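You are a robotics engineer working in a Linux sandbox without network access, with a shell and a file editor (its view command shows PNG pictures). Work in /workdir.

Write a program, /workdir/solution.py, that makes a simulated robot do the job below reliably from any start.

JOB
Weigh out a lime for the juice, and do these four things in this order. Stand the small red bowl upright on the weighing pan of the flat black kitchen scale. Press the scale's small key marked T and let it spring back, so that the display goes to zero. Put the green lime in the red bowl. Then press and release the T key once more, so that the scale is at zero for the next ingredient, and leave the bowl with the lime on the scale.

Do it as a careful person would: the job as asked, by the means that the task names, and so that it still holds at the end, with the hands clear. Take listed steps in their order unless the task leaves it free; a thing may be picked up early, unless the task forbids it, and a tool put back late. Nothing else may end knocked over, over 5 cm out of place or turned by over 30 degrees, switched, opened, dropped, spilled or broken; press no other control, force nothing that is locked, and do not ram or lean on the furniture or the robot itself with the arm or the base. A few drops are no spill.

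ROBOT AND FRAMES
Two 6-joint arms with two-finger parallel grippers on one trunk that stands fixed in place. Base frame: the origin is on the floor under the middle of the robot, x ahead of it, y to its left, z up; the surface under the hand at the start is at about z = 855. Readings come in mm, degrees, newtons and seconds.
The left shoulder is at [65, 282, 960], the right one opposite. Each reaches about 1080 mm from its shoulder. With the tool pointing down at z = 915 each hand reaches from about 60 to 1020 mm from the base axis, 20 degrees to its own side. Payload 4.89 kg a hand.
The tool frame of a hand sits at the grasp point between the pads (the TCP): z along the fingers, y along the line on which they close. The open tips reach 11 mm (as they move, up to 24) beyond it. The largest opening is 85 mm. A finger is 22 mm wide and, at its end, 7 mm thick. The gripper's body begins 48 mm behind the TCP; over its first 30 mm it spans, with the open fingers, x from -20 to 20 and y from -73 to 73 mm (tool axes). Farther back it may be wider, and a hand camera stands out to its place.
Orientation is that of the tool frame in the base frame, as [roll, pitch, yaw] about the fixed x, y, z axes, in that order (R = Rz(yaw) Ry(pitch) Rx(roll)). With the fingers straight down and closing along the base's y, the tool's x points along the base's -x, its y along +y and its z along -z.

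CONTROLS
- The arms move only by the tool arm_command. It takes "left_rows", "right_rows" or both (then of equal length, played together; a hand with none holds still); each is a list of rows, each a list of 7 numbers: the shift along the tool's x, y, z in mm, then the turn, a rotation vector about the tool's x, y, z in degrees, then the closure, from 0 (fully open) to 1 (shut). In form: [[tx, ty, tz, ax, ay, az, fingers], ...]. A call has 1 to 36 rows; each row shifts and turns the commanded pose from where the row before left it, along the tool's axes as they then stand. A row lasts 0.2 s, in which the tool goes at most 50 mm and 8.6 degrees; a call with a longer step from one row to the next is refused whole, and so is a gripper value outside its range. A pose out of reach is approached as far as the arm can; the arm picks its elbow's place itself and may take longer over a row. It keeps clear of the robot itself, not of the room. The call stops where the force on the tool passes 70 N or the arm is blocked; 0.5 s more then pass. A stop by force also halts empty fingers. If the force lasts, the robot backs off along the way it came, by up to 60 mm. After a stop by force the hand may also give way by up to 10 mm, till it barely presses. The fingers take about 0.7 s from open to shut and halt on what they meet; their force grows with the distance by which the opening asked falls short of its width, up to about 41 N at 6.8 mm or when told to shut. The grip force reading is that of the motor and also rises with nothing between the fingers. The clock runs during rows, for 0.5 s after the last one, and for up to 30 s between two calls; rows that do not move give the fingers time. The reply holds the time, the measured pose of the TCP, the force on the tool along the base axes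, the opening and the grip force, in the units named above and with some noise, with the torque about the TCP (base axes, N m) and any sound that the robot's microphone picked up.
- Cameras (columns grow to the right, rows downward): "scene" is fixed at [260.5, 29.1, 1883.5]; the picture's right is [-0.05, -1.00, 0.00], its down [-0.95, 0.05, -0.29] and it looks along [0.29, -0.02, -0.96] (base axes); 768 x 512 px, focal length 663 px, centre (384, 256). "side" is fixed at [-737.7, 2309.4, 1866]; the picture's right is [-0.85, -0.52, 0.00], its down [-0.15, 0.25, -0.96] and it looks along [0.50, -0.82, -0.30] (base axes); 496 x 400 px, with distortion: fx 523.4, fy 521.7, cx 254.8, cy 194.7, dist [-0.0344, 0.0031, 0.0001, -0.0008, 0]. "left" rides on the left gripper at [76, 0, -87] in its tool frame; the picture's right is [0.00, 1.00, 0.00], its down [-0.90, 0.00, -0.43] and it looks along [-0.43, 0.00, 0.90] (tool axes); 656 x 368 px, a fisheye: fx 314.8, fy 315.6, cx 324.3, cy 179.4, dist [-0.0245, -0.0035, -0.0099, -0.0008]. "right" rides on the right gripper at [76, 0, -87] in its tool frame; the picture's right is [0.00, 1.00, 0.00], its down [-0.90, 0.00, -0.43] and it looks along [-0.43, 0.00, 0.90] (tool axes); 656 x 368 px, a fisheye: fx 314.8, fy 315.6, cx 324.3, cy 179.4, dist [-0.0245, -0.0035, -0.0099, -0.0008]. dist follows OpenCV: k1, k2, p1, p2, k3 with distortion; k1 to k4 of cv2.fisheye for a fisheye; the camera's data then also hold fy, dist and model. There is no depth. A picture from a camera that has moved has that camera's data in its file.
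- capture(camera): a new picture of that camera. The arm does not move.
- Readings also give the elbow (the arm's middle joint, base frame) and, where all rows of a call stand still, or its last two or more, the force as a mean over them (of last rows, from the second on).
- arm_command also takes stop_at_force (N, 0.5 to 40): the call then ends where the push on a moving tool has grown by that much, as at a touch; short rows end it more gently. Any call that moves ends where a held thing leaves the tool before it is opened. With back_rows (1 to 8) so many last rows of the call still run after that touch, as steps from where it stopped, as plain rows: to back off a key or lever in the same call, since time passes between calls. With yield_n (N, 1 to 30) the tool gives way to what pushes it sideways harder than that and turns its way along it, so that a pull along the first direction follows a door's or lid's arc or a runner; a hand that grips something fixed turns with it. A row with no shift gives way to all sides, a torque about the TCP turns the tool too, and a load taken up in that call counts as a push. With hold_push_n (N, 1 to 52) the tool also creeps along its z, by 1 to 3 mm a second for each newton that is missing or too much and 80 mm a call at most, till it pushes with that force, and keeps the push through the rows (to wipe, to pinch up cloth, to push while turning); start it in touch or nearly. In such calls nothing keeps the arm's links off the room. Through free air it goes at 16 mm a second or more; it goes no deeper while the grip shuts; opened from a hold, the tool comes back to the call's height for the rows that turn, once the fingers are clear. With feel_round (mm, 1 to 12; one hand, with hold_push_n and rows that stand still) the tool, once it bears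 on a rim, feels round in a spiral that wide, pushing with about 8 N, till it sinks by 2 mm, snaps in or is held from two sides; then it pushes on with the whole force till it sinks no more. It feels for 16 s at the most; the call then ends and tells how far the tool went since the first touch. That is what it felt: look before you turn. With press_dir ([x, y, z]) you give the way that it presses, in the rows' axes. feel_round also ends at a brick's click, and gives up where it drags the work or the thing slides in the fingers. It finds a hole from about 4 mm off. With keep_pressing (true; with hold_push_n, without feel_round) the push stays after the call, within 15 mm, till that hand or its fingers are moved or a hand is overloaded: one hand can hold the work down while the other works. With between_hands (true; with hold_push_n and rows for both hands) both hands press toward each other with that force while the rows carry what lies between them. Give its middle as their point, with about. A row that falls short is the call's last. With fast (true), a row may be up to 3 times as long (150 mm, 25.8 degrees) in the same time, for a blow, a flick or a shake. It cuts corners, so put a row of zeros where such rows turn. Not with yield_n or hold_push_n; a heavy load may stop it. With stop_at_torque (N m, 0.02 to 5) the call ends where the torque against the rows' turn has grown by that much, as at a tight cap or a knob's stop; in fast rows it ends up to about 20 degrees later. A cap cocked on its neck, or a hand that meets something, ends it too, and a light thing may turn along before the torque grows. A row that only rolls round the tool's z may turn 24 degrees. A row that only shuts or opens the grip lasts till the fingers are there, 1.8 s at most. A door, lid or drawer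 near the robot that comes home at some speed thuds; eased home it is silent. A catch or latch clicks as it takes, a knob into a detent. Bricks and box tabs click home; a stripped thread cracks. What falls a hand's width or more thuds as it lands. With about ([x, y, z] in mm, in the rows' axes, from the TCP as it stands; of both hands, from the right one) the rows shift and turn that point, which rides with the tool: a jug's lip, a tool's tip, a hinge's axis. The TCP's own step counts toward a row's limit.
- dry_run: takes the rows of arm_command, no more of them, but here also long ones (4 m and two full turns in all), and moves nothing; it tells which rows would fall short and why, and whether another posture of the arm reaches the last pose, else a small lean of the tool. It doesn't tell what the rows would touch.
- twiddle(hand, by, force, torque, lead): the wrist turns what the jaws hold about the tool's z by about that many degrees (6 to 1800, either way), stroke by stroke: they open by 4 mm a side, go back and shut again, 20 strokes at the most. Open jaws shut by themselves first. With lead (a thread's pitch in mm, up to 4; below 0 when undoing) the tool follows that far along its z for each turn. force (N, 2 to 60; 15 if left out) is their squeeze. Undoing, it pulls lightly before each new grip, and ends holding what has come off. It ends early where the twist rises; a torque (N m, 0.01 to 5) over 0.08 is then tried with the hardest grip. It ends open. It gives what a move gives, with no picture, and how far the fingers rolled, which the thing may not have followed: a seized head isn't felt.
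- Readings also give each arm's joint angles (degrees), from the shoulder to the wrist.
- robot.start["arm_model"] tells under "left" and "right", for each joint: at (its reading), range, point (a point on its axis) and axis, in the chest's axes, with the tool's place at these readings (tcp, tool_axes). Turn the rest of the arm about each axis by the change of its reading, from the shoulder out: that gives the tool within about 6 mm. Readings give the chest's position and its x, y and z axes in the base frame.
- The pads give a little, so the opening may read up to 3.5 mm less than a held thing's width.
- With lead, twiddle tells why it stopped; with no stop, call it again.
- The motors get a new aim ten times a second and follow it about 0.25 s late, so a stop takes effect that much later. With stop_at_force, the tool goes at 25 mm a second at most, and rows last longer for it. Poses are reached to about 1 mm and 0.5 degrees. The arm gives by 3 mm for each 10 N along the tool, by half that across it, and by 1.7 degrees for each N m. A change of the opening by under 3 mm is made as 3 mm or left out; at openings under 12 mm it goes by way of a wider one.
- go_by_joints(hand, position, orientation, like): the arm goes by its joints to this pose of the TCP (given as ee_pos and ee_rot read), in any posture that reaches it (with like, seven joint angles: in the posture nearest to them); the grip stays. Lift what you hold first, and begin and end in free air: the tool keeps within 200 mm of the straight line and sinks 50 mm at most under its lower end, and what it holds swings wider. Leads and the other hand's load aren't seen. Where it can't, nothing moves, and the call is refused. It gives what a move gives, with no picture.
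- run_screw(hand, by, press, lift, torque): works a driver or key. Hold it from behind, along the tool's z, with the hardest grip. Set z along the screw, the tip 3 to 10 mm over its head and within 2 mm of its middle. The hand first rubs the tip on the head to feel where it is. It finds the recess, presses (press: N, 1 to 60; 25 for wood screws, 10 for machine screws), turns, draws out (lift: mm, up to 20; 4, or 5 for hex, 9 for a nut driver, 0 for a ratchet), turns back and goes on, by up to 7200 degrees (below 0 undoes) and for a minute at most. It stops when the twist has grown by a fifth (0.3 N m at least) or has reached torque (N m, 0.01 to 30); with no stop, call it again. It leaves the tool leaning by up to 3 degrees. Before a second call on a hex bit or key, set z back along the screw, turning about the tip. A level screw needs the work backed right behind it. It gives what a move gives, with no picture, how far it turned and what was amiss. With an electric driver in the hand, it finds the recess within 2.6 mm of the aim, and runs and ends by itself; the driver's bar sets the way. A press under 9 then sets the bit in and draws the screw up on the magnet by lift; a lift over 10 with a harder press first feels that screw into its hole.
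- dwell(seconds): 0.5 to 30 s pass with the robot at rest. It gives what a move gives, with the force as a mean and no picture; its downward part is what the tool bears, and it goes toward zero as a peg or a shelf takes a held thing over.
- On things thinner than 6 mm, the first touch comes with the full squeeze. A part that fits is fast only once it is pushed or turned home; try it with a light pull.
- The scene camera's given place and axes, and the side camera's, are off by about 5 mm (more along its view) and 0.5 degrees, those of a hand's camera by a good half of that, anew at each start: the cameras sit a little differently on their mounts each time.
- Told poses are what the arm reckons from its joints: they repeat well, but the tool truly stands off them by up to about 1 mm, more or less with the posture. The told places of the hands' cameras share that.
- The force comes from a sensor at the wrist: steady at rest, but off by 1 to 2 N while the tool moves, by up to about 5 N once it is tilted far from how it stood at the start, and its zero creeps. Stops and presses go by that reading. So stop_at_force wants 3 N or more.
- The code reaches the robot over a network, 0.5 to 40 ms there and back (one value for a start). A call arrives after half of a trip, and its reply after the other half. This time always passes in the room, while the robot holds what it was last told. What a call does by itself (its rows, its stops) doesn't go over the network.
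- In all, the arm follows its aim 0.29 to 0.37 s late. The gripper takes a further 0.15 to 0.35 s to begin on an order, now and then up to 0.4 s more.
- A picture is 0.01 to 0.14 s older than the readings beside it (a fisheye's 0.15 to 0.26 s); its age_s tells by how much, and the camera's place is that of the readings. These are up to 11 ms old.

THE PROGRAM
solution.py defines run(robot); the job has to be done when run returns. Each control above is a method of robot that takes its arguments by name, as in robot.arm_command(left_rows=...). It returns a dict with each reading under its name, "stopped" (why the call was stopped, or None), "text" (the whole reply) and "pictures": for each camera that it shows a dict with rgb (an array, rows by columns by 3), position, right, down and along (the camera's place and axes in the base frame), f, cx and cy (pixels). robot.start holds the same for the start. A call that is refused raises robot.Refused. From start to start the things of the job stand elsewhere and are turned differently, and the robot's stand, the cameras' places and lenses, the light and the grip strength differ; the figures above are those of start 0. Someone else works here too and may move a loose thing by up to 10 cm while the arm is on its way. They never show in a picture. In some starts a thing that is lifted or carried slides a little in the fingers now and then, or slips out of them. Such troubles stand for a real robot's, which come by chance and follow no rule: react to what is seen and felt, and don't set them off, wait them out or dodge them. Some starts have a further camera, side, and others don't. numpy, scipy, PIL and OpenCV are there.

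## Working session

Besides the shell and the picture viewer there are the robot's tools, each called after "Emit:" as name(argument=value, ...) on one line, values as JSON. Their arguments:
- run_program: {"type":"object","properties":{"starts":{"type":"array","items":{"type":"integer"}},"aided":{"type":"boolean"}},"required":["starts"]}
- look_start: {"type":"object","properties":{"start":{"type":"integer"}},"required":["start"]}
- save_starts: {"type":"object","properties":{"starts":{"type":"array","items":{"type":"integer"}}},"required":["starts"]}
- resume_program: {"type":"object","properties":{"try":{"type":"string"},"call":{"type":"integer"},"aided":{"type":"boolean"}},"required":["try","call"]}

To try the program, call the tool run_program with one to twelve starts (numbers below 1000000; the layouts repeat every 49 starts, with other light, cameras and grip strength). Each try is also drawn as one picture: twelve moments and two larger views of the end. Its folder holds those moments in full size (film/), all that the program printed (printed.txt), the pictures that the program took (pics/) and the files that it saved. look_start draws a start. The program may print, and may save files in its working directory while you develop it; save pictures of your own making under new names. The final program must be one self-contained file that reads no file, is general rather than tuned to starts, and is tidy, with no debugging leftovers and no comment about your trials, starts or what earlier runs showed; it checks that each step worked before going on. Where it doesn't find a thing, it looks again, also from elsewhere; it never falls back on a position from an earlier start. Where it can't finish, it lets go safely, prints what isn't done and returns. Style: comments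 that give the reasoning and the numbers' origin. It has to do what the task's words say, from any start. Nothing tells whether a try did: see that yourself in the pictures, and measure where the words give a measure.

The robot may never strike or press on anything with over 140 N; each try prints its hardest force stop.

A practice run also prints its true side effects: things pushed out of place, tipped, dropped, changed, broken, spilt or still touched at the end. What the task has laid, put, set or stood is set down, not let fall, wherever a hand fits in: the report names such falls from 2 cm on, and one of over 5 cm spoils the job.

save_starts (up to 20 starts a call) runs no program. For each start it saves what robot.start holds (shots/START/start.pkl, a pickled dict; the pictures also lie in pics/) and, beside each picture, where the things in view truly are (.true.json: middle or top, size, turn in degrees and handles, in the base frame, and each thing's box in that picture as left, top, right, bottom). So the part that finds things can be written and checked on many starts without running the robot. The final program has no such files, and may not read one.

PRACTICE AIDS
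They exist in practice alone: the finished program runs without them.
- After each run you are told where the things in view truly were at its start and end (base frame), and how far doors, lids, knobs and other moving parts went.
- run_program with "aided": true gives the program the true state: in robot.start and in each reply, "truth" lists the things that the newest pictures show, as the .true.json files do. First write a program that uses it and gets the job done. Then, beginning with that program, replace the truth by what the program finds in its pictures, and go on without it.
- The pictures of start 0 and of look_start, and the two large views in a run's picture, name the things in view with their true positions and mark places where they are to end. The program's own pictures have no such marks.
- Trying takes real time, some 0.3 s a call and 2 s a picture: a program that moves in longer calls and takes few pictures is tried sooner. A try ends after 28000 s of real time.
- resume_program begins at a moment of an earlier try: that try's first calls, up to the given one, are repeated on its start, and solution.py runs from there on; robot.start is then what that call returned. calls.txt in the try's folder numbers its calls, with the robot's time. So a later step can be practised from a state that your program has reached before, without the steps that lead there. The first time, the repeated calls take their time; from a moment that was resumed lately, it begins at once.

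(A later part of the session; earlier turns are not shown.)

View /workdir/sheet.png

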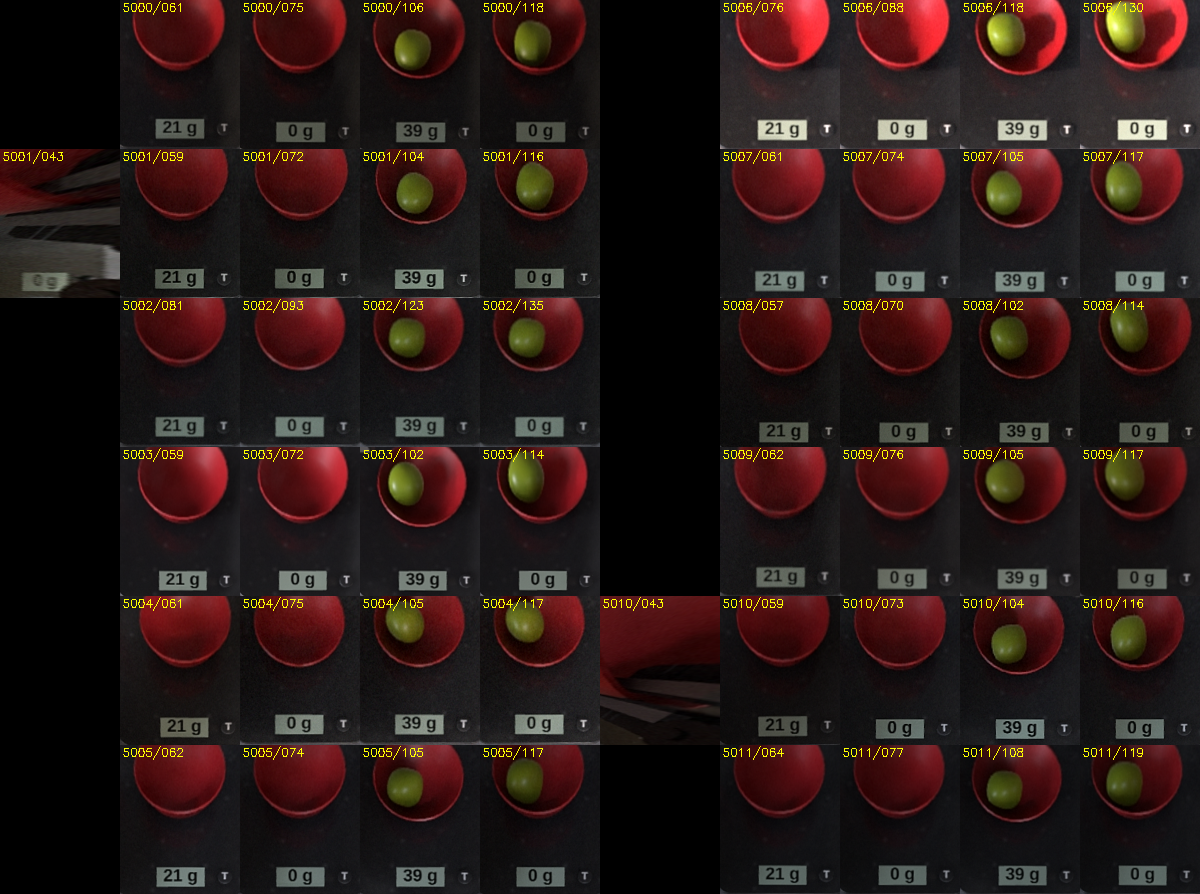

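Emit:
run_program(starts=[5012,5013,5014,5015,5016,5017,5018,5019,5020,5021,5022,5037])

```text
start 5012: the program ran to its end; ended at 179 s after 91 calls; force stops 0; side effects: none; picture: runs/031_start5012/film.png
truly, at the start (base frame, mm): dip bowl middle [887.0, 394.0, 871.0], turned -91.0 degrees; kitchen scale pan top [698.0, -280.0, 873.0], turned -90.0 degrees; kitchen scale tare button middle [594.0, -335.0, 874.0], slid to -0.0 (shut 0.0, open 2.0); lime middle [700.0, -24.0, 876.0], turned -74.0 degrees; kitchen scale middle [680.0, -280.0, 864.0], turned -90.0 degrees; blender jar middle [773.0, 143.0, 1126.0], turned -70.0 degrees; blender lid middle [765.0, 165.0, 1244.0], turned -70.0 degrees; blender dial middle [668.0, 148.0, 930.0], turned to 0.0 degrees (shut 0.0, open 90.0); carrot piece middle [596.0, -100.0, 870.0], turned -90.0 degrees; carrot piece middle [596.0, -60.0, 870.0], turned -90.0 degrees; blender base middle [765.0, 165.0, 947.0], turned -80.0 degrees; carrot piece middle [596.0, -20.0, 870.0], turned -90.0 degrees; wooden turner middle [771.0, 440.0, 1012.0], turned -90.0 degrees; wooden spoon middle [781.0, 422.0, 1000.0], turned -85.0 degrees; wooden spoon middle [758.0, 457.0, 1016.0], turned -90.0 degrees; jam cabinet door middle [682.0, -573.0, 1308.0], turned to 0.0 degrees (shut 0.0, open 92.0)
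truly, at the end (base frame, mm): dip bowl middle [697.0, -275.0, 889.0], turned -162.0 degrees; kitchen scale pan top [698.0, -280.0, 873.0], turned -90.0 degrees; kitchen scale tare button middle [594.0, -335.0, 874.0], slid to -0.0 (shut 0.0, open 2.0); lime middle [694.0, -258.0, 897.0], turned -158.0 degrees; kitchen scale middle [680.0, -280.0, 864.0], turned -90.0 degrees; carrot piece middle [596.0, -100.0, 870.0], turned -90.0 degrees; blender dial middle [668.0, 148.0, 930.0], turned to 0.0 degrees (shut 0.0, open 90.0); blender jar middle [773.0, 143.0, 1126.0], turned -70.0 degrees; carrot piece middle [596.0, -60.0, 870.0], turned -90.0 degrees; blender lid middle [765.0, 165.0, 1244.0], turned -70.0 degrees; carrot piece middle [596.0, -20.0, 870.0], turned -90.0 degrees; wooden turner middle [771.0, 440.0, 1012.0], turned -90.0 degrees; wooden spoon middle [781.0, 422.0, 1000.0], turned -85.0 degrees; wooden spoon middle [758.0, 457.0, 1016.0], turned -89.0 degrees; blender base middle [765.0, 165.0, 947.0], turned -80.0 degrees; utensil holder middle [772.0, 440.0, 940.0], turned -90.0 degrees
truly, parts that move: kitchen scale tare button slides from 0 (shut) to 2 (open) mm: -0 at the start, -0 to 1.5 on the way, -0 at the end; blender dial turns from 0 (shut) to 90 (open) degrees: 0 at the start, 0 to 0 on the way, 0 at the end; jam cabinet door turns from 0 (shut) to 92 (open) degrees: 0 at the start, 0 to 0 on the way, 0 at the end; tea cabinet door turns from 0 (shut) to 92 (open) degrees: 0 at the start, 0 to 0 on the way, 0 at the end; spice cabinet door turns from 0 (shut) to 92 (open) degrees: 0 at the start, 0 to 0 on the way, 0 at the end; juicer dial turns from 0 (shut) to 60 (open) degrees: 0 at the start, 0 to 0 on the way, 0 at the end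; linen drawer slides from 0 (shut) to 300 (open) mm: 0 at the start, 0 to 0 on the way, 0 at the end
Done: the bowl with the lime is on the scale, and the display reads 0 g.

start 5013: the program ran to its end; ended at 180 s after 92 calls; force stops 0; side effects: none; picture: runs/031_start5013/film.png
truly, at the start (base frame, mm): dip bowl middle [883.0, 400.0, 871.0], turned 101.0 degrees; kitchen scale pan top [698.0, -280.0, 873.0], turned -90.0 degrees; kitchen scale tare button middle [594.0, -335.0, 874.0], slid to -0.0 (shut 0.0, open 2.0); lime middle [731.0, -77.0, 876.0], turned -168.0 degrees; wooden turner middle [771.0, 440.0, 1012.0], turned -90.0 degrees; wooden spoon middle [758.0, 457.0, 1016.0], turned -90.0 degrees; wooden spoon middle [781.0, 422.0, 1000.0], turned -85.0 degrees; kitchen scale middle [680.0, -280.0, 864.0], turned -90.0 degrees; blender jar middle [773.0, 143.0, 1126.0], turned -70.0 degrees; blender lid middle [765.0, 165.0, 1244.0], turned -70.0 degrees; carrot piece middle [596.0, -100.0, 870.0], turned -90.0 degrees; blender dial middle [668.0, 148.0, 930.0], turned to 0.0 degrees (shut 0.0, open 90.0); carrot piece middle [596.0, -60.0, 870.0], turned -90.0 degrees; utensil holder middle [772.0, 440.0, 940.0], turned -90.0 degrees; blender base middle [765.0, 165.0, 947.0], turned -80.0 degrees; mug middle [743.0, 360.0, 1391.0], turned -115.0 degrees
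truly, at the end (base frame, mm): dip bowl middle [696.0, -281.0, 889.0], turned 2.0 degrees; kitchen scale pan top [698.0, -280.0, 873.0], turned -90.0 degrees; kitchen scale tare button middle [594.0, -335.0, 874.0], slid to -0.0 (shut 0.0, open 2.0); lime middle [689.0, -265.0, 898.0], turned 150.0 degrees; kitchen scale middle [680.0, -280.0, 864.0], turned -90.0 degrees; carrot piece middle [596.0, -100.0, 870.0], turned -90.0 degrees; carrot piece middle [596.0, -60.0, 870.0], turned -90.0 degrees; blender dial middle [668.0, 148.0, 930.0], turned to 0.0 degrees (shut 0.0, open 90.0); blender jar middle [773.0, 143.0, 1126.0], turned -70.0 degrees; carrot piece middle [596.0, -20.0, 870.0], turned -90.0 degrees; evaporated milk tin middle [744.0, -514.0, 905.0], turned -80.0 degrees; blender lid middle [765.0, 165.0, 1244.0], turned -70.0 degrees; jam jar middle [744.0, -513.0, 1227.0], turned -123.0 degrees; blender base middle [765.0, 165.0, 947.0], turned -80.0 degrees; chilli jar middle [746.0, -258.0, 1388.0], turned -97.0 degrees; turmeric jar middle [751.0, -317.0, 1388.0], turned -52.0 degrees
truly, parts that move: kitchen scale tare button slides from 0 (shut) to 2 (open) mm: -0 at the start, -0 to 1.5 on the way, -0 at the end; blender dial turns from 0 (shut) to 90 (open) degrees: 0 at the start, 0 to 0 on the way, 0 at the end; juicer dial turns from 0 (shut) to 60 (open) degrees: 0 at the start, 0 to 0 on the way, 0 at the end; linen drawer slides from 0 (shut) to 300 (open) mm: 0 at the start, 0 to 0 on the way, 0 at the end; jam cabinet door turns from 0 (shut) to 92 (open) degrees: 0 at the start, 0 to 0 on the way, 0 at the end
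Done: the bowl with the lime is on the scale, and the display reads 0 g.

start 5014: the program ran to its end; ended at 188 s after 95 calls; force stops 0; side effects: none; picture: runs/031_start5014/film.png
truly, at the start (base frame, mm): dip bowl middle [875.0, 370.0, 871.0], turned -90.0 degrees; kitchen scale pan top [698.0, -280.0, 873.0], turned -90.0 degrees; kitchen scale tare button middle [594.0, -335.0, 874.0], slid to -0.0 (shut 0.0, open 2.0); lime middle [695.0, -101.0, 876.0], turned 164.0 degrees; carrot piece middle [596.0, -100.0, 870.0], turned -90.0 degrees; carrot piece middle [596.0, -60.0, 870.0], turned -90.0 degrees; carrot piece middle [596.0, -20.0, 870.0], turned -90.0 degrees; kitchen scale middle [680.0, -280.0, 864.0], turned -90.0 degrees; anise tea box middle [744.0, -72.0, 1381.0], turned -92.0 degrees; turmeric jar middle [751.0, -317.0, 1388.0], turned -52.0 degrees; cumin jar middle [823.0, -190.0, 1388.0], turned -96.0 degrees; blender dial middle [668.0, 148.0, 930.0], turned to 0.0 degrees (shut 0.0, open 90.0); blender jar middle [773.0, 143.0, 1126.0], turned -70.0 degrees; anise tea box middle [837.0, -74.0, 1381.0], turned -92.0 degrees; herb tea box middle [752.0, 71.0, 1381.0], turned -83.0 degrees; blender lid middle [765.0, 165.0, 1244.0], turned -70.0 degrees
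truly, at the end (base frame, mm): dip bowl middle [697.0, -277.0, 889.0], turned -168.0 degrees; kitchen scale pan top [698.0, -280.0, 873.0], turned -90.0 degrees; kitchen scale tare button middle [594.0, -335.0, 874.0], slid to -0.0 (shut 0.0, open 2.0); lime middle [687.0, -262.0, 898.0], turned 80.0 degrees; kitchen scale middle [680.0, -280.0, 864.0], turned -90.0 degrees; carrot piece middle [596.0, -100.0, 870.0], turned -90.0 degrees; carrot piece middle [596.0, -60.0, 870.0], turned -90.0 degrees; blender dial middle [668.0, 148.0, 930.0], turned to 0.0 degrees (shut 0.0, open 90.0); blender jar middle [773.0, 143.0, 1126.0], turned -70.0 degrees; carrot piece middle [596.0, -20.0, 870.0], turned -90.0 degrees; blender lid middle [765.0, 165.0, 1244.0], turned -70.0 degrees; blender base middle [765.0, 165.0, 947.0], turned -80.0 degrees; turmeric jar middle [751.0, -317.0, 1388.0], turned -52.0 degrees; mug middle [750.0, 251.0, 1389.0], turned -125.0 degrees; herb tea box middle [752.0, 71.0, 1381.0], turned -83.0 degrees; evaporated milk tin middle [745.0, -616.0, 905.0], turned -154.0 degrees
truly, parts that move: kitchen scale tare button slides from 0 (shut) to 2 (open) mm: -0 at the start, -0 to 1.6 on the way, -0 at the end; blender dial turns from 0 (shut) to 90 (open) degrees: 0 at the start, 0 to 0 on the way, 0 at the end; plate cabinet door turns from 0 (shut) to 92 (open) degrees: 0 at the start, 0 to 0 on the way, 0 at the end; juicer dial turns from 0 (shut) to 60 (open) degrees: 0 at the start, 0 to 0 on the way, 0 at the end; jam cabinet door turns from 0 (shut) to 92 (open) degrees: 0 at the start, 0 to 0 on the way, 0 at the end; linen drawer slides from 0 (shut) to 300 (open) mm: 0 at the start, 0 to 0 on the way, 0 at the end
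Done: the bowl with the lime is on the scale, and the display reads 0 g.

start 5015: the program ran to its end; ended at 193 s after 104 calls; force stops 0; side effects: none; picture: runs/031_start5015/film.png
truly, at the start (base frame, mm): dip bowl middle [911.0, 333.0, 871.0], turned 109.0 degrees; kitchen scale pan top [698.0, -330.0, 873.0], turned -90.0 degrees; kitchen scale tare button middle [594.0, -385.0, 874.0], slid to -0.0 (shut 0.0, open 2.0); lime middle [718.0, -172.0, 876.0], turned 44.0 degrees; carrot piece middle [596.0, -150.0, 870.0], turned -90.0 degrees; blender lid middle [765.0, 115.0, 1244.0], turned -70.0 degrees; carrot piece middle [596.0, -110.0, 870.0], turned -90.0 degrees; blender jar middle [773.0, 93.0, 1126.0], turned -70.0 degrees; kitchen scale middle [680.0, -330.0, 864.0], turned -90.0 degrees; carrot piece middle [596.0, -70.0, 870.0], turned -90.0 degrees; mug middle [750.0, 201.0, 1389.0], turned -125.0 degrees; blender dial middle [668.0, 98.0, 930.0], turned to 0.0 degrees (shut 0.0, open 90.0); mug middle [743.0, 310.0, 1391.0], turned -115.0 degrees; wooden turner middle [771.0, 390.0, 1012.0], turned -90.0 degrees; wooden spoon middle [758.0, 407.0, 1016.0], turned -90.0 degrees; wooden spoon middle [781.0, 372.0, 1000.0], turned -85.0 degrees
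truly, at the end (base frame, mm): dip bowl middle [702.0, -326.0, 889.0], turned 34.0 degrees; kitchen scale pan top [698.0, -330.0, 873.0], turned -90.0 degrees; kitchen scale tare button middle [594.0, -385.0, 874.0], slid to -0.0 (shut 0.0, open 2.0); lime middle [698.0, -309.0, 897.0], turned -7.0 degrees; kitchen scale middle [680.0, -330.0, 864.0], turned -90.0 degrees; carrot piece middle [596.0, -150.0, 870.0], turned -90.0 degrees; carrot piece middle [596.0, -110.0, 870.0], turned -90.0 degrees; carrot piece middle [596.0, -70.0, 870.0], turned -90.0 degrees; blender dial middle [668.0, 98.0, 930.0], turned to 0.0 degrees (shut 0.0, open 90.0); turmeric jar middle [751.0, -367.0, 1388.0], turned -52.0 degrees; oregano jar middle [742.0, -434.0, 1388.0], turned -130.0 degrees; evaporated milk tin middle [745.0, -666.0, 905.0], turned -154.0 degrees; jam cabinet door middle [682.0, -623.0, 1308.0], turned to 0.0 degrees (shut 0.0, open 92.0); blender jar middle [773.0, 93.0, 1126.0], turned -70.0 degrees; chilli jar middle [816.0, -305.0, 1388.0], turned -120.0 degrees; skimmer middle [960.0, -150.0, 1136.0], turned -90.0 degrees
truly, parts that move: kitchen scale tare button slides from 0 (shut) to 2 (open) mm: -0 at the start, -0 to 1.5 on the way, -0 at the end; blender dial turns from 0 (shut) to 90 (open) degrees: 0 at the start, 0 to 0 on the way, 0 at the end; juicer dial turns from 0 (shut) to 60 (open) degrees: 0 at the start, 0 to 0 on the way, 0 at the end; jam cabinet door turns from 0 (shut) to 92 (open) degrees: 0 at the start, 0 to 0 on the way, 0 at the end; linen drawer slides from 0 (shut) to 300 (open) mm: 0 at the start, 0 to 0 on the way, 0 at the end; tin cabinet door turns from 0 (shut) to 92 (open) degrees: 0 at the start, 0 to 0 on the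 way, 0 at the end
Done: the bowl with the lime is on the scale, and the display reads 0 g.

start 5016: the program ran to its end; ended at 196 s after 100 calls; force stops 0; side effects: none; picture: runs/031_start5016/film.png
truly, at the start (base frame, mm): dip bowl middle [957.0, 448.0, 871.0], turned 54.0 degrees; kitchen scale pan top [748.0, -230.0, 873.0], turned -90.0 degrees; kitchen scale tare button middle [644.0, -285.0, 874.0], slid to -0.0 (shut 0.0, open 2.0); lime middle [741.0, 69.0, 876.0], turned 163.0 degrees; carrot piece middle [646.0, -50.0, 870.0], turned -90.0 degrees; blender lid middle [815.0, 215.0, 1244.0], turned -70.0 degrees; carrot piece middle [646.0, -10.0, 870.0], turned -90.0 degrees; blender jar middle [823.0, 193.0, 1126.0], turned -70.0 degrees; kitchen scale middle [730.0, -230.0, 864.0], turned -90.0 degrees; blender dial middle [718.0, 198.0, 930.0], turned to 0.0 degrees (shut 0.0, open 90.0); carrot piece middle [646.0, 30.0, 870.0], turned -90.0 degrees; mug middle [800.0, 301.0, 1389.0], turned -125.0 degrees; herb tea box middle [802.0, 121.0, 1381.0], turned -83.0 degrees; blender base middle [815.0, 215.0, 947.0], turned -80.0 degrees; turmeric jar middle [801.0, -267.0, 1388.0], turned -52.0 degrees; mug middle [793.0, 410.0, 1391.0], turned -115.0 degrees
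truly, at the end (base frame, mm): dip bowl middle [746.0, -231.0, 889.0], turned -17.0 degrees; kitchen scale pan top [748.0, -230.0, 873.0], turned -90.0 degrees; kitchen scale tare button middle [644.0, -285.0, 874.0], slid to -0.0 (shut 0.0, open 2.0); lime middle [728.0, -226.0, 897.0], turned 87.0 degrees; kitchen scale middle [730.0, -230.0, 864.0], turned -90.0 degrees; carrot piece middle [646.0, -50.0, 870.0], turned -90.0 degrees; carrot piece middle [646.0, -10.0, 870.0], turned -90.0 degrees; blender dial middle [718.0, 198.0, 930.0], turned to 0.0 degrees (shut 0.0, open 90.0); carrot piece middle [646.0, 30.0, 870.0], turned -90.0 degrees; blender jar middle [823.0, 193.0, 1126.0], turned -70.0 degrees; blender lid middle [815.0, 215.0, 1244.0], turned -70.0 degrees; wooden turner middle [821.0, 490.0, 1012.0], turned -90.0 degrees; wooden spoon middle [808.0, 507.0, 1016.0], turned -89.0 degrees; wooden spoon middle [831.0, 472.0, 1000.0], turned -85.0 degrees; blender base middle [815.0, 215.0, 947.0], turned -80.0 degrees; turmeric jar middle [801.0, -267.0, 1388.0], turned -52.0 degrees
truly, parts that move: kitchen scale tare button slides from 0 (shut) to 2 (open) mm: -0 at the start, -0 to 1.6 on the way, -0 at the end; blender dial turns from 0 (shut) to 90 (open) degrees: 0 at the start, 0 to 0 on the way, 0 at the end; jam cabinet door turns from 0 (shut) to 92 (open) degrees: 0 at the start, 0 to 0 on the way, 0 at the end; juicer dial turns from 0 (shut) to 60 (open) degrees: 0 at the start, 0 to 0 on the way, 0 at the end; linen drawer slides from 0 (shut) to 300 (open) mm: 0 at the start, 0 to 0 on the way, 0 at the end
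Done: the bowl with the lime is on the scale, and the display reads 0 g.

start 5017: the program ran to its end; ended at 211 s after 95 calls; force stops 0; side effects: none; picture: runs/031_start5017/film.png
truly, at the start (base frame, mm): dip bowl middle [928.0, 384.0, 871.0], turned -1.0 degrees; kitchen scale pan top [698.0, -280.0, 873.0], turned -90.0 degrees; kitchen scale tare button middle [594.0, -335.0, 874.0], slid to -0.0 (shut 0.0, open 2.0); lime middle [711.0, -9.0, 876.0], turned -9.0 degrees; blender jar middle [773.0, 143.0, 1126.0], turned -70.0 degrees; blender lid middle [765.0, 165.0, 1244.0], turned -70.0 degrees; wooden turner middle [771.0, 440.0, 1012.0], turned -90.0 degrees; wooden spoon middle [781.0, 422.0, 1000.0], turned -85.0 degrees; wooden spoon middle [758.0, 457.0, 1016.0], turned -90.0 degrees; blender dial middle [668.0, 148.0, 930.0], turned to 0.0 degrees (shut 0.0, open 90.0); blender base middle [765.0, 165.0, 947.0], turned -80.0 degrees; utensil holder middle [772.0, 440.0, 940.0], turned -90.0 degrees; anise tea box middle [744.0, -72.0, 1381.0], turned -92.0 degrees; carrot piece middle [596.0, -100.0, 870.0], turned -90.0 degrees; egg turner middle [961.0, 290.0, 1135.0], turned -90.0 degrees; carrot piece middle [596.0, -60.0, 870.0], turned -90.0 degrees
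truly, at the end (base frame, mm): dip bowl middle [699.0, -278.0, 889.0], turned -70.0 degrees; kitchen scale pan top [698.0, -280.0, 873.0], turned -90.0 degrees; kitchen scale tare button middle [594.0, -335.0, 874.0], slid to -0.0 (shut 0.0, open 2.0); lime middle [688.0, -265.0, 897.0], turned -82.0 degrees; kitchen scale middle [680.0, -280.0, 864.0], turned -90.0 degrees; carrot piece middle [596.0, -100.0, 870.0], turned -90.0 degrees; carrot piece middle [596.0, -60.0, 870.0], turned -90.0 degrees; blender dial middle [668.0, 148.0, 930.0], turned to 0.0 degrees (shut 0.0, open 90.0); blender jar middle [773.0, 143.0, 1126.0], turned -70.0 degrees; blender lid middle [765.0, 165.0, 1244.0], turned -70.0 degrees; carrot piece middle [596.0, -20.0, 870.0], turned -90.0 degrees; wooden turner middle [771.0, 440.0, 1012.0], turned -90.0 degrees; wooden spoon middle [781.0, 422.0, 1000.0], turned -85.0 degrees; wooden spoon middle [758.0, 457.0, 1016.0], turned -89.0 degrees; blender base middle [765.0, 165.0, 947.0], turned -80.0 degrees; utensil holder middle [772.0, 440.0, 940.0], turned -90.0 degrees
truly, parts that move: kitchen scale tare button slides from 0 (shut) to 2 (open) mm: -0 at the start, -0 to 1.5 on the way, -0 at the end; blender dial turns from 0 (shut) to 90 (open) degrees: 0 at the start, 0 to 0 on the way, 0 at the end; spice cabinet door turns from 0 (shut) to 92 (open) degrees: 0 at the start, 0 to 0 on the way, 0 at the end; tea cabinet door turns from 0 (shut) to 92 (open) degrees: 0 at the start, 0 to 0 on the way, 0 at the end; jam cabinet door turns from 0 (shut) to 92 (open) degrees: 0 at the start, 0 to 0 on the way, 0 at the end; juicer dial turns from 0 (shut) to 60 (open) degrees: 0 at the start, 0 to 0 on the way, 0 at the end;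 linen drawer slides from 0 (shut) to 300 (open) mm: 0 at the start, 0 to 0 on the way, 0 at the end
Done: the bowl with the lime is on the scale, and the display reads 0 g.

start 5018: the program ran to its end; ended at 227 s after 106 calls; force stops 0; side effects: none; picture: runs/031_start5018/film.png
truly, at the start (base frame, mm): dip bowl middle [875.0, 370.0, 871.0], turned -90.0 degrees; kitchen scale pan top [698.0, -280.0, 873.0], turned -90.0 degrees; kitchen scale tare button middle [594.0, -335.0, 874.0], slid to -0.0 (shut 0.0, open 2.0); lime middle [724.0, 23.0, 876.0], turned 88.0 degrees; kitchen scale middle [680.0, -280.0, 864.0], turned -90.0 degrees; carrot piece middle [596.0, -100.0, 870.0], turned -90.0 degrees; carrot piece middle [596.0, -60.0, 870.0], turned -90.0 degrees; blender lid middle [765.0, 165.0, 1244.0], turned -70.0 degrees; blender jar middle [773.0, 143.0, 1126.0], turned -70.0 degrees; carrot piece middle [596.0, -20.0, 870.0], turned -90.0 degrees; blender dial middle [668.0, 148.0, 930.0], turned to 0.0 degrees (shut 0.0, open 90.0); chilli jar middle [746.0, -258.0, 1388.0], turned -97.0 degrees; mug middle [750.0, 251.0, 1389.0], turned -125.0 degrees; turmeric jar middle [751.0, -317.0, 1388.0], turned -52.0 degrees; wooden turner middle [771.0, 440.0, 1012.0], turned -90.0 degrees; anise tea box middle [744.0, -72.0, 1381.0], turned -92.0 degrees
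truly, at the end (base frame, mm): dip bowl middle [699.0, -282.0, 889.0], turned -169.0 degrees; kitchen scale pan top [698.0, -280.0, 873.0], turned -90.0 degrees; kitchen scale tare button middle [594.0, -335.0, 874.0], slid to -0.0 (shut 0.0, open 2.0); lime middle [699.0, -265.0, 897.0], turned -176.0 degrees; kitchen scale middle [680.0, -280.0, 864.0], turned -90.0 degrees; carrot piece middle [596.0, -100.0, 870.0], turned -90.0 degrees; carrot piece middle [596.0, -60.0, 870.0], turned -90.0 degrees; carrot piece middle [596.0, -20.0, 870.0], turned -90.0 degrees; blender dial middle [668.0, 148.0, 930.0], turned to 0.0 degrees (shut 0.0, open 90.0); blender jar middle [773.0, 143.0, 1126.0], turned -70.0 degrees; chilli jar middle [746.0, -258.0, 1388.0], turned -97.0 degrees; turmeric jar middle [751.0, -317.0, 1388.0], turned -52.0 degrees; blender lid middle [765.0, 165.0, 1244.0], turned -70.0 degrees; oregano jar middle [742.0, -384.0, 1388.0], turned -130.0 degrees; evaporated milk tin middle [745.0, -616.0, 905.0], turned -154.0 degrees; jam cabinet door middle [682.0, -573.0, 1308.0], turned to 0.0 degrees (shut 0.0, open 92.0)
truly, parts that move: kitchen scale tare button slides from 0 (shut) to 2 (open) mm: -0 at the start, -0 to 1.6 on the way, -0 at the end; blender dial turns from 0 (shut) to 90 (open) degrees: 0 at the start, 0 to 0 on the way, 0 at the end; juicer dial turns from 0 (shut) to 60 (open) degrees: 0 at the start, 0 to 0 on the way, 0 at the end; jam cabinet door turns from 0 (shut) to 92 (open) degrees: 0 at the start, 0 to 0 on the way, 0 at the end; linen drawer slides from 0 (shut) to 300 (open) mm: 0 at the start, 0 to 0 on the way, 0 at the end
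Done: the bowl with the lime is on the scale, and the display reads 0 g.

start 5019: the program ran to its end; ended at 205 s after 95 calls; force stops 0; side effects: none; picture: runs/031_start5019/film.png
truly, at the start (base frame, mm): dip bowl middle [982.0, 442.0, 871.0], turned 33.0 degrees; kitchen scale pan top [748.0, -230.0, 873.0], turned -90.0 degrees; kitchen scale tare button middle [644.0, -285.0, 874.0], slid to -0.0 (shut 0.0, open 2.0); lime middle [771.0, 65.0, 876.0], turned -45.0 degrees; blender dial middle [718.0, 198.0, 930.0], turned to 0.0 degrees (shut 0.0, open 90.0); blender jar middle [823.0, 193.0, 1126.0], turned -70.0 degrees; carrot piece middle [646.0, -50.0, 870.0], turned -90.0 degrees; blender base middle [815.0, 215.0, 947.0], turned -80.0 degrees; wooden turner middle [821.0, 490.0, 1012.0], turned -90.0 degrees; wooden spoon middle [831.0, 472.0, 1000.0], turned -85.0 degrees; wooden spoon middle [808.0, 507.0, 1016.0], turned -90.0 degrees; blender lid middle [815.0, 215.0, 1244.0], turned -70.0 degrees; kitchen scale middle [730.0, -230.0, 864.0], turned -90.0 degrees; carrot piece middle [646.0, -10.0, 870.0], turned -90.0 degrees; carrot piece middle [646.0, 30.0, 870.0], turned -90.0 degrees; utensil holder middle [822.0, 490.0, 940.0], turned -90.0 degrees
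truly, at the end (base frame, mm): dip bowl middle [751.0, -229.0, 889.0], turned -37.0 degrees; kitchen scale pan top [748.0, -230.0, 873.0], turned -90.0 degrees; kitchen scale tare button middle [644.0, -285.0, 874.0], slid to -0.0 (shut 0.0, open 2.0); lime middle [749.0, -229.0, 899.0], turned -105.0 degrees; kitchen scale middle [730.0, -230.0, 864.0], turned -90.0 degrees; carrot piece middle [646.0, -50.0, 870.0], turned -90.0 degrees; carrot piece middle [646.0, -10.0, 870.0], turned -90.0 degrees; carrot piece middle [646.0, 30.0, 870.0], turned -90.0 degrees; cumin jar middle [800.0, -140.0, 1388.0], turned -142.0 degrees; oregano jar middle [792.0, -334.0, 1388.0], turned -130.0 degrees; evaporated milk tin middle [795.0, -566.0, 905.0], turned -154.0 degrees; jam cabinet door middle [732.0, -523.0, 1308.0], turned to 0.0 degrees (shut 0.0, open 92.0); chilli jar middle [866.0, -205.0, 1388.0], turned -120.0 degrees; caramel jar middle [794.0, -568.0, 1220.0], turned -108.0 degrees; skimmer middle [1010.0, -50.0, 1136.0], turned -90.0 degrees; turmeric jar middle [875.0, -270.0, 1388.0], turned -32.0 degrees
truly, parts that move: kitchen scale tare button slides from 0 (shut) to 2 (open) mm: -0 at the start, -0 to 1.6 on the way, -0 at the end; blender dial turns from 0 (shut) to 90 (open) degrees: 0 at the start, 0 to 0 on the way, 0 at the end; jam cabinet door turns from 0 (shut) to 92 (open) degrees: 0 at the start, 0 to 0 on the way, 0 at the end; juicer dial turns from 0 (shut) to 60 (open) degrees: 0 at the start, 0 to 0 on the way, 0 at the end; linen drawer slides from 0 (shut) to 300 (open) mm: 0 at the start, 0 to 0 on the way, 0 at the end
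Done: the bowl with the lime is on the scale, and the display reads 0 g.

start 5020: the program ran to its end; ended at 244 s after 108 calls; force stops 0; side effects: none; picture: runs/031_start5020/film.png
truly, at the start (base frame, mm): dip bowl middle [825.0, 370.0, 871.0], turned -90.0 degrees; kitchen scale pan top [648.0, -280.0, 873.0], turned -90.0 degrees; kitchen scale tare button middle [544.0, -335.0, 874.0], slid to -0.0 (shut 0.0, open 2.0); lime middle [677.0, -112.0, 876.0], turned -159.0 degrees; turmeric jar middle [701.0, -317.0, 1388.0], turned -52.0 degrees; oregano jar middle [693.0, -384.0, 1388.0], turned -130.0 degrees; kitchen scale middle [630.0, -280.0, 864.0], turned -90.0 degrees; carrot piece middle [546.0, -100.0, 870.0], turned -90.0 degrees; wooden spoon middle [708.0, 457.0, 1016.0], turned -90.0 degrees; anise tea box middle [694.0, -72.0, 1381.0], turned -92.0 degrees; juicer dial middle [702.0, 521.0, 925.0], turned to 0.0 degrees (shut 0.0, open 60.0); carrot piece middle [546.0, -60.0, 870.0], turned -90.0 degrees; cumin jar middle [773.0, -190.0, 1388.0], turned -96.0 degrees; jam cabinet door middle [632.0, -572.0, 1308.0], turned to 0.0 degrees (shut 0.0, open 92.0); wooden turner middle [720.0, 440.0, 1012.0], turned -90.0 degrees; juicer middle [729.0, 617.0, 1015.0], turned -70.0 degrees
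truly, at the end (base frame, mm): dip bowl middle [648.0, -278.0, 889.0], turned -173.0 degrees; kitchen scale pan top [648.0, -280.0, 873.0], turned -90.0 degrees; kitchen scale tare button middle [544.0, -335.0, 874.0], slid to -0.0 (shut 0.0, open 2.0); lime middle [631.0, -273.0, 898.0], turned 117.0 degrees; kitchen scale middle [630.0, -280.0, 864.0], turned -90.0 degrees; carrot piece middle [546.0, -100.0, 870.0], turned -90.0 degrees; blender dial middle [617.0, 148.0, 930.0], turned to 0.0 degrees (shut 0.0, open 90.0); blender jar middle [723.0, 143.0, 1126.0], turned -70.0 degrees; blender lid middle [715.0, 165.0, 1244.0], turned -70.0 degrees; carrot piece middle [546.0, -60.0, 870.0], turned -90.0 degrees; carrot piece middle [546.0, -20.0, 870.0], turned -90.0 degrees; blender base middle [715.0, 165.0, 947.0], turned -80.0 degrees; mug middle [700.0, 251.0, 1389.0], turned -125.0 degrees; herb tea box middle [702.0, 71.0, 1381.0], turned -83.0 degrees; wooden spoon middle [731.0, 422.0, 1000.0], turned -85.0 degrees; wooden turner middle [720.0, 440.0, 1012.0], turned -90.0 degrees
truly, parts that move: kitchen scale tare button slides from 0 (shut) to 2 (open) mm: -0 at the start, -0 to 1.6 on the way, -0 at the end; juicer dial turns from 0 (shut) to 60 (open) degrees: 0 at the start, 0 to 0 on the way, 0 at the end; jam cabinet door turns from 0 (shut) to 92 (open) degrees: 0 at the start, 0 to 0 on the way, 0 at the end; blender dial turns from 0 (shut) to 90 (open) degrees: 0 at the start, 0 to 0 on the way, 0 at the end; tin cabinet door turns from 0 (shut) to 92 (open) degrees: 0 at the start, 0 to 0 on the way, 0 at the end; linen drawer slides from 0 (shut) to 300 (open) mm: 0 at the start, 0 to 0 on the way, 0 at the end
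Done: the bowl with the lime is on the scale, and the display reads 0 g.

start 5021: the program ran to its end; ended at 282 s after 122 calls; force stops 0; side effects: none; picture: runs/031_start5021/film.png
truly, at the start (base frame, mm): dip bowl middle [926.0, 340.0, 871.0], turned 71.0 degrees; kitchen scale pan top [698.0, -330.0, 873.0], turned -90.0 degrees; kitchen scale tare button middle [594.0, -385.0, 874.0], slid to -0.0 (shut 0.0, open 2.0); lime middle [701.0, -176.0, 876.0], turned 75.0 degrees; kitchen scale middle [680.0, -330.0, 864.0], turned -90.0 degrees; carrot piece middle [596.0, -150.0, 870.0], turned -90.0 degrees; carrot piece middle [596.0, -110.0, 870.0], turned -90.0 degrees; carrot piece middle [596.0, -70.0, 870.0], turned -90.0 degrees; chilli jar middle [746.0, -308.0, 1388.0], turned -97.0 degrees; cumin jar middle [750.0, -240.0, 1388.0], turned -142.0 degrees; turmeric jar middle [751.0, -367.0, 1388.0], turned -52.0 degrees; oregano jar middle [742.0, -434.0, 1388.0], turned -130.0 degrees; evaporated milk tin middle [744.0, -564.0, 905.0], turned -80.0 degrees; anise tea box middle [744.0, -122.0, 1381.0], turned -92.0 degrees; chilli jar middle [816.0, -305.0, 1388.0], turned -120.0 degrees; cumin jar middle [823.0, -240.0, 1388.0], turned -96.0 degrees
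truly, at the end (base frame, mm): dip bowl middle [694.0, -327.0, 889.0], turned -22.0 degrees; kitchen scale pan top [698.0, -330.0, 873.0], turned -90.0 degrees; kitchen scale tare button middle [594.0, -385.0, 874.0], slid to -0.0 (shut 0.0, open 2.0); lime middle [692.0, -310.0, 898.0], turned 37.0 degrees; kitchen scale middle [680.0, -330.0, 864.0], turned -90.0 degrees; carrot piece middle [596.0, -150.0, 870.0], turned -90.0 degrees; carrot piece middle [596.0, -110.0, 870.0], turned -90.0 degrees; carrot piece middle [596.0, -70.0, 870.0], turned -90.0 degrees; evaporated milk tin middle [744.0, -564.0, 905.0], turned -80.0 degrees; blender dial middle [668.0, 98.0, 930.0], turned to 0.0 degrees (shut 0.0, open 90.0); chilli jar middle [746.0, -308.0, 1388.0], turned -97.0 degrees; turmeric jar middle [751.0, -367.0, 1388.0], turned -52.0 degrees; cumin jar middle [750.0, -240.0, 1388.0], turned -142.0 degrees; oregano jar middle [742.0, -434.0, 1388.0], turned -130.0 degrees; evaporated milk tin middle [745.0, -666.0, 905.0], turned -154.0 degrees; jam cabinet door middle [682.0, -623.0, 1308.0], turned to 0.0 degrees (shut 0.0, open 92.0)
truly, parts that move: kitchen scale tare button slides from 0 (shut) to 2 (open) mm: -0 at the start, -0 to 1.5 on the way, -0 at the end; juicer dial turns from 0 (shut) to 60 (open) degrees: 0 at the start, 0 to 0 on the way, 0 at the end; plate cabinet door turns from 0 (shut) to 92 (open) degrees: 0 at the start, 0 to 0 on the way, 0 at the end; blender dial turns from 0 (shut) to 90 (open) degrees: 0 at the start, 0 to 0 on the way, 0 at the end; jam cabinet door turns from 0 (shut) to 92 (open) degrees: 0 at the start, 0 to 0 on the way, 0 at the end; linen drawer slides from 0 (shut) to 300 (open) mm: 0 at the start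, 0 to 0 on the way, 0 at the end
Done: the bowl with the lime is on the scale, and the display reads 0 g.

start 5022: the program ran to its end; ended at 306 s after 120 calls; force stops 0; side effects: none; picture: runs/031_start5022/film.png
truly, at the start (base frame, mm): dip bowl middle [355.0, 922.0, 871.0], turned -65.0 degrees; kitchen scale pan top [692.0, 296.0, 873.0], turned -45.0 degrees; kitchen scale tare button middle [657.0, 183.0, 874.0], slid to -0.0 (shut 0.0, open 2.0); lime middle [532.0, 417.0, 876.0], turned 139.0 degrees; blender dial middle [367.0, 576.0, 930.0], turned to 0.0 degrees (shut 0.0, open 90.0); blender jar middle [445.0, 648.0, 1126.0], turned -25.0 degrees; blender lid middle [424.0, 658.0, 1244.0], turned -25.0 degrees; carrot piece middle [436.0, 407.0, 870.0], turned -45.0 degrees; blender base middle [424.0, 658.0, 947.0], turned -35.0 degrees; carrot piece middle [464.0, 379.0, 870.0], turned -45.0 degrees; carrot piece middle [492.0, 351.0, 870.0], turned -45.0 degrees; herb tea box middle [481.0, 582.0, 1381.0], turned -38.0 degrees; mug middle [353.0, 708.0, 1389.0], turned -80.0 degrees; anise tea box middle [577.0, 475.0, 1381.0], turned -47.0 degrees; herb tea box middle [543.0, 644.0, 1381.0], turned -50.0 degrees; wooden spoon middle [254.0, 850.0, 1000.0], turned -40.0 degrees
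truly, at the end (base frame, mm): dip bowl middle [691.0, 298.0, 889.0], turned -155.0 degrees; kitchen scale pan top [692.0, 296.0, 873.0], turned -45.0 degrees; kitchen scale tare button middle [657.0, 183.0, 874.0], slid to -0.0 (shut 0.0, open 2.0); lime middle [702.0, 311.0, 897.0], turned 137.0 degrees; kitchen scale middle [679.0, 283.0, 864.0], turned -45.0 degrees; carrot piece middle [492.0, 351.0, 870.0], turned -45.0 degrees; carrot piece middle [464.0, 379.0, 870.0], turned -45.0 degrees; carrot piece middle [436.0, 407.0, 870.0], turned -45.0 degrees; turmeric jar middle [755.0, 307.0, 1388.0], turned -7.0 degrees; oregano jar middle [797.0, 253.0, 1388.0], turned -85.0 degrees; evaporated milk tin middle [963.0, 91.0, 905.0], turned -109.0 degrees; jam cabinet door middle [887.0, 77.0, 1308.0], turned to 0.0 degrees (shut 0.0, open 92.0); caramel jar middle [963.0, 89.0, 1220.0], turned -63.0 degrees; skimmer middle [750.0, 608.0, 1136.0], turned -45.0 degrees; anise tea box middle [577.0, 475.0, 1381.0], turned -47.0 degrees; cumin jar middle [716.0, 447.0, 1388.0], turned -51.0 degrees
truly, parts that move: kitchen scale tare button slides from 0 (shut) to 2 (open) mm: -0 at the start, -0 to 1.5 on the way, -0 at the end; blender dial turns from 0 (shut) to 90 (open) degrees: 0 at the start, 0 to 0 on the way, 0 at the end; tea cabinet door turns from 0 (shut) to 92 (open) degrees: 0 at the start, 0 to 0 on the way, 0 at the end; jam cabinet door turns from 0 (shut) to 92 (open) degrees: 0 at the start, 0 to 0 on the way, 0 at the end; spice cabinet door turns from 0 (shut) to 92 (open) degrees: 0 at the start, 0 to 0 on the way, 0 at the end; tin cabinet door turns from 0 (shut) to 92 (open) degrees: 0 at the start, 0 to 0 on the way, 0 at the end;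 juicer dial turns from 0 (shut) to 60 (open) degrees: 0 at the start, 0 to 0 on the way, 0 at the end; linen drawer slides from 0 (shut) to 300 (open) mm: 0 at the start, 0 to 0 on the way, 0 at the end
Done: the bowl with the lime is on the scale, and the display reads 0 g.

start 5037: the program ran to its end; ended at 267 s after 123 calls; force stops 0; side effects: none; picture: runs/031_start5037/film.png
truly, at the start (base frame, mm): dip bowl middle [880.0, -357.0, 871.0], turned -135.0 degrees; kitchen scale pan top [296.0, -691.0, 873.0], turned -135.0 degrees; kitchen scale tare button middle [183.0, -657.0, 874.0], slid to -0.0 (shut 0.0, open 2.0); lime middle [516.0, -510.0, 876.0], turned -42.0 degrees; carrot piece middle [379.0, -464.0, 870.0], turned -135.0 degrees; carrot piece middle [351.0, -492.0, 870.0], turned -135.0 degrees; carrot piece middle [407.0, -436.0, 870.0], turned -135.0 degrees; blender dial middle [577.0, -367.0, 930.0], turned to 0.0 degrees (shut 0.0, open 90.0); blender jar middle [648.0, -445.0, 1126.0], turned -115.0 degrees; anise tea box middle [476.0, -577.0, 1381.0], turned -137.0 degrees; kitchen scale middle [283.0, -679.0, 864.0], turned -135.0 degrees; blender lid middle [658.0, -424.0, 1244.0], turned -115.0 degrees; blender base middle [658.0, -424.0, 947.0], turned -125.0 degrees; skimmer middle [609.0, -750.0, 1136.0], turned -135.0 degrees; balloon whisk middle [665.0, -693.0, 1150.0], turned -135.0 degrees; wooden spoon middle [860.0, -213.0, 1016.0], turned -134.0 degrees
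truly, at the end (base frame, mm): dip bowl middle [299.0, -694.0, 889.0], turned 158.0 degrees; kitchen scale pan top [296.0, -691.0, 873.0], turned -135.0 degrees; kitchen scale tare button middle [183.0, -657.0, 874.0], slid to -0.0 (shut 0.0, open 2.0); lime middle [299.0, -694.0, 899.0], turned -87.0 degrees; kitchen scale middle [283.0, -679.0, 864.0], turned -135.0 degrees; carrot piece middle [351.0, -492.0, 870.0], turned -135.0 degrees; carrot piece middle [379.0, -464.0, 870.0], turned -135.0 degrees; carrot piece middle [407.0, -436.0, 870.0], turned -135.0 degrees; skimmer middle [609.0, -750.0, 1136.0], turned -135.0 degrees; jam cabinet door middle [78.0, -887.0, 1308.0], turned to 0.0 degrees (shut 0.0, open 92.0); evaporated milk tin middle [92.0, -963.0, 905.0], turned 161.0 degrees; anise tea box middle [476.0, -577.0, 1381.0], turned -137.0 degrees; linen drawer middle [328.0, -700.0, 650.0], slid to 0.0 (shut 0.0, open 300.0); balloon whisk middle [665.0, -693.0, 1150.0], turned -135.0 degrees; blender dial middle [577.0, -367.0, 930.0], turned to 0.0 degrees (shut 0.0, open 90.0)
truly, parts that move: kitchen scale tare button slides from 0 (shut) to 2 (open) mm: -0 at the start, -0 to 1.6 on the way, -0 at the end; blender dial turns from 0 (shut) to 90 (open) degrees: 0 at the start, 0 to 0 on the way, 0 at the end; tea cabinet door turns from 0 (shut) to 92 (open) degrees: 0 at the start, 0 to 0 on the way, 0 at the end; juicer dial turns from 0 (shut) to 60 (open) degrees: 0 at the start, 0 to 0 on the way, 0 at the end; linen drawer slides from 0 (shut) to 300 (open) mm: 0 at the start, 0 to 0 on the way, 0 at the end; jam cabinet door turns from 0 (shut) to 92 (open) degrees: 0 at the start, 0 to 0 on the way, 0 at the end
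Done: the bowl with the lime is on the scale, and the display reads 0 g.
```

```bash
cd /workdir && cmp solution.py final_030.py && echo same && python3 sheet.py runs/031_* && ls -la sheet.png
```

```text
same
-rw-r--r-- 1 agent agent 1275869 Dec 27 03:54 sheet.png
```

View /workdir/sheet.png

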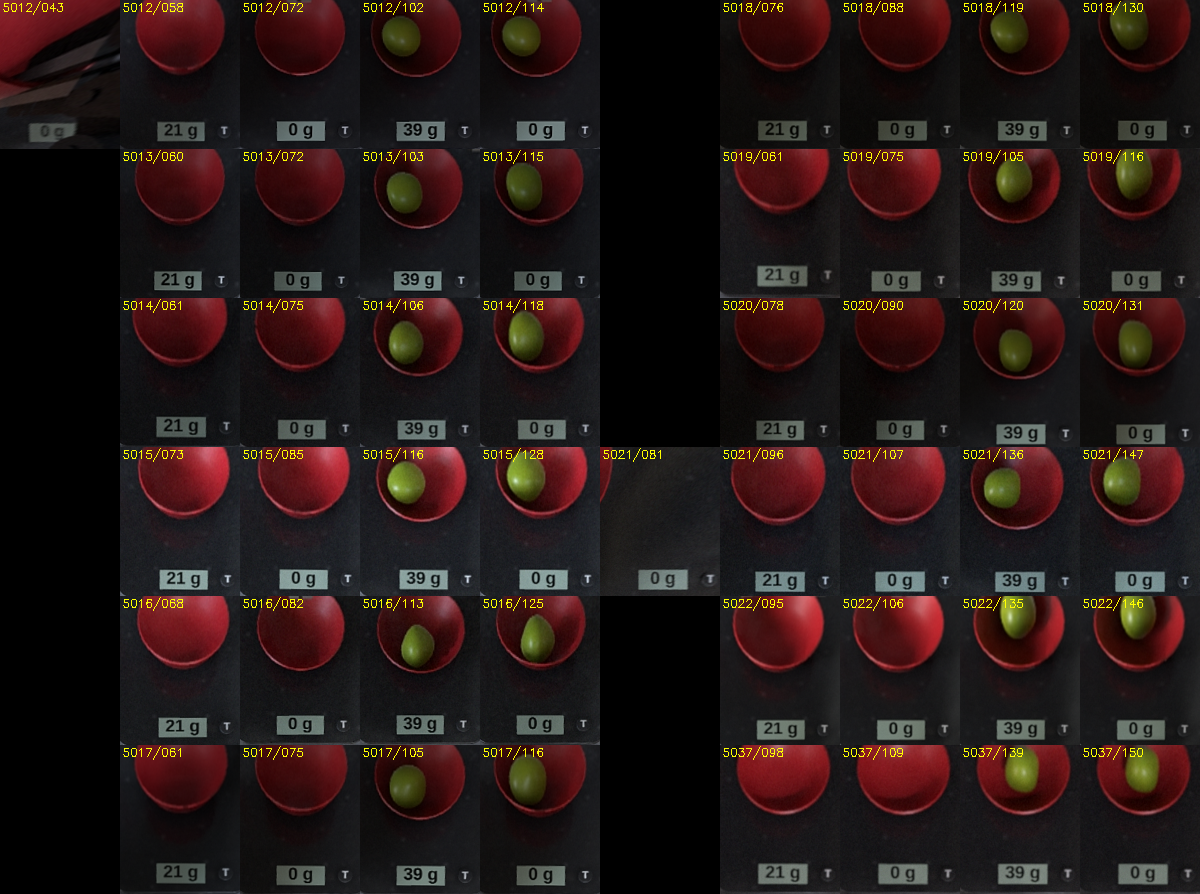

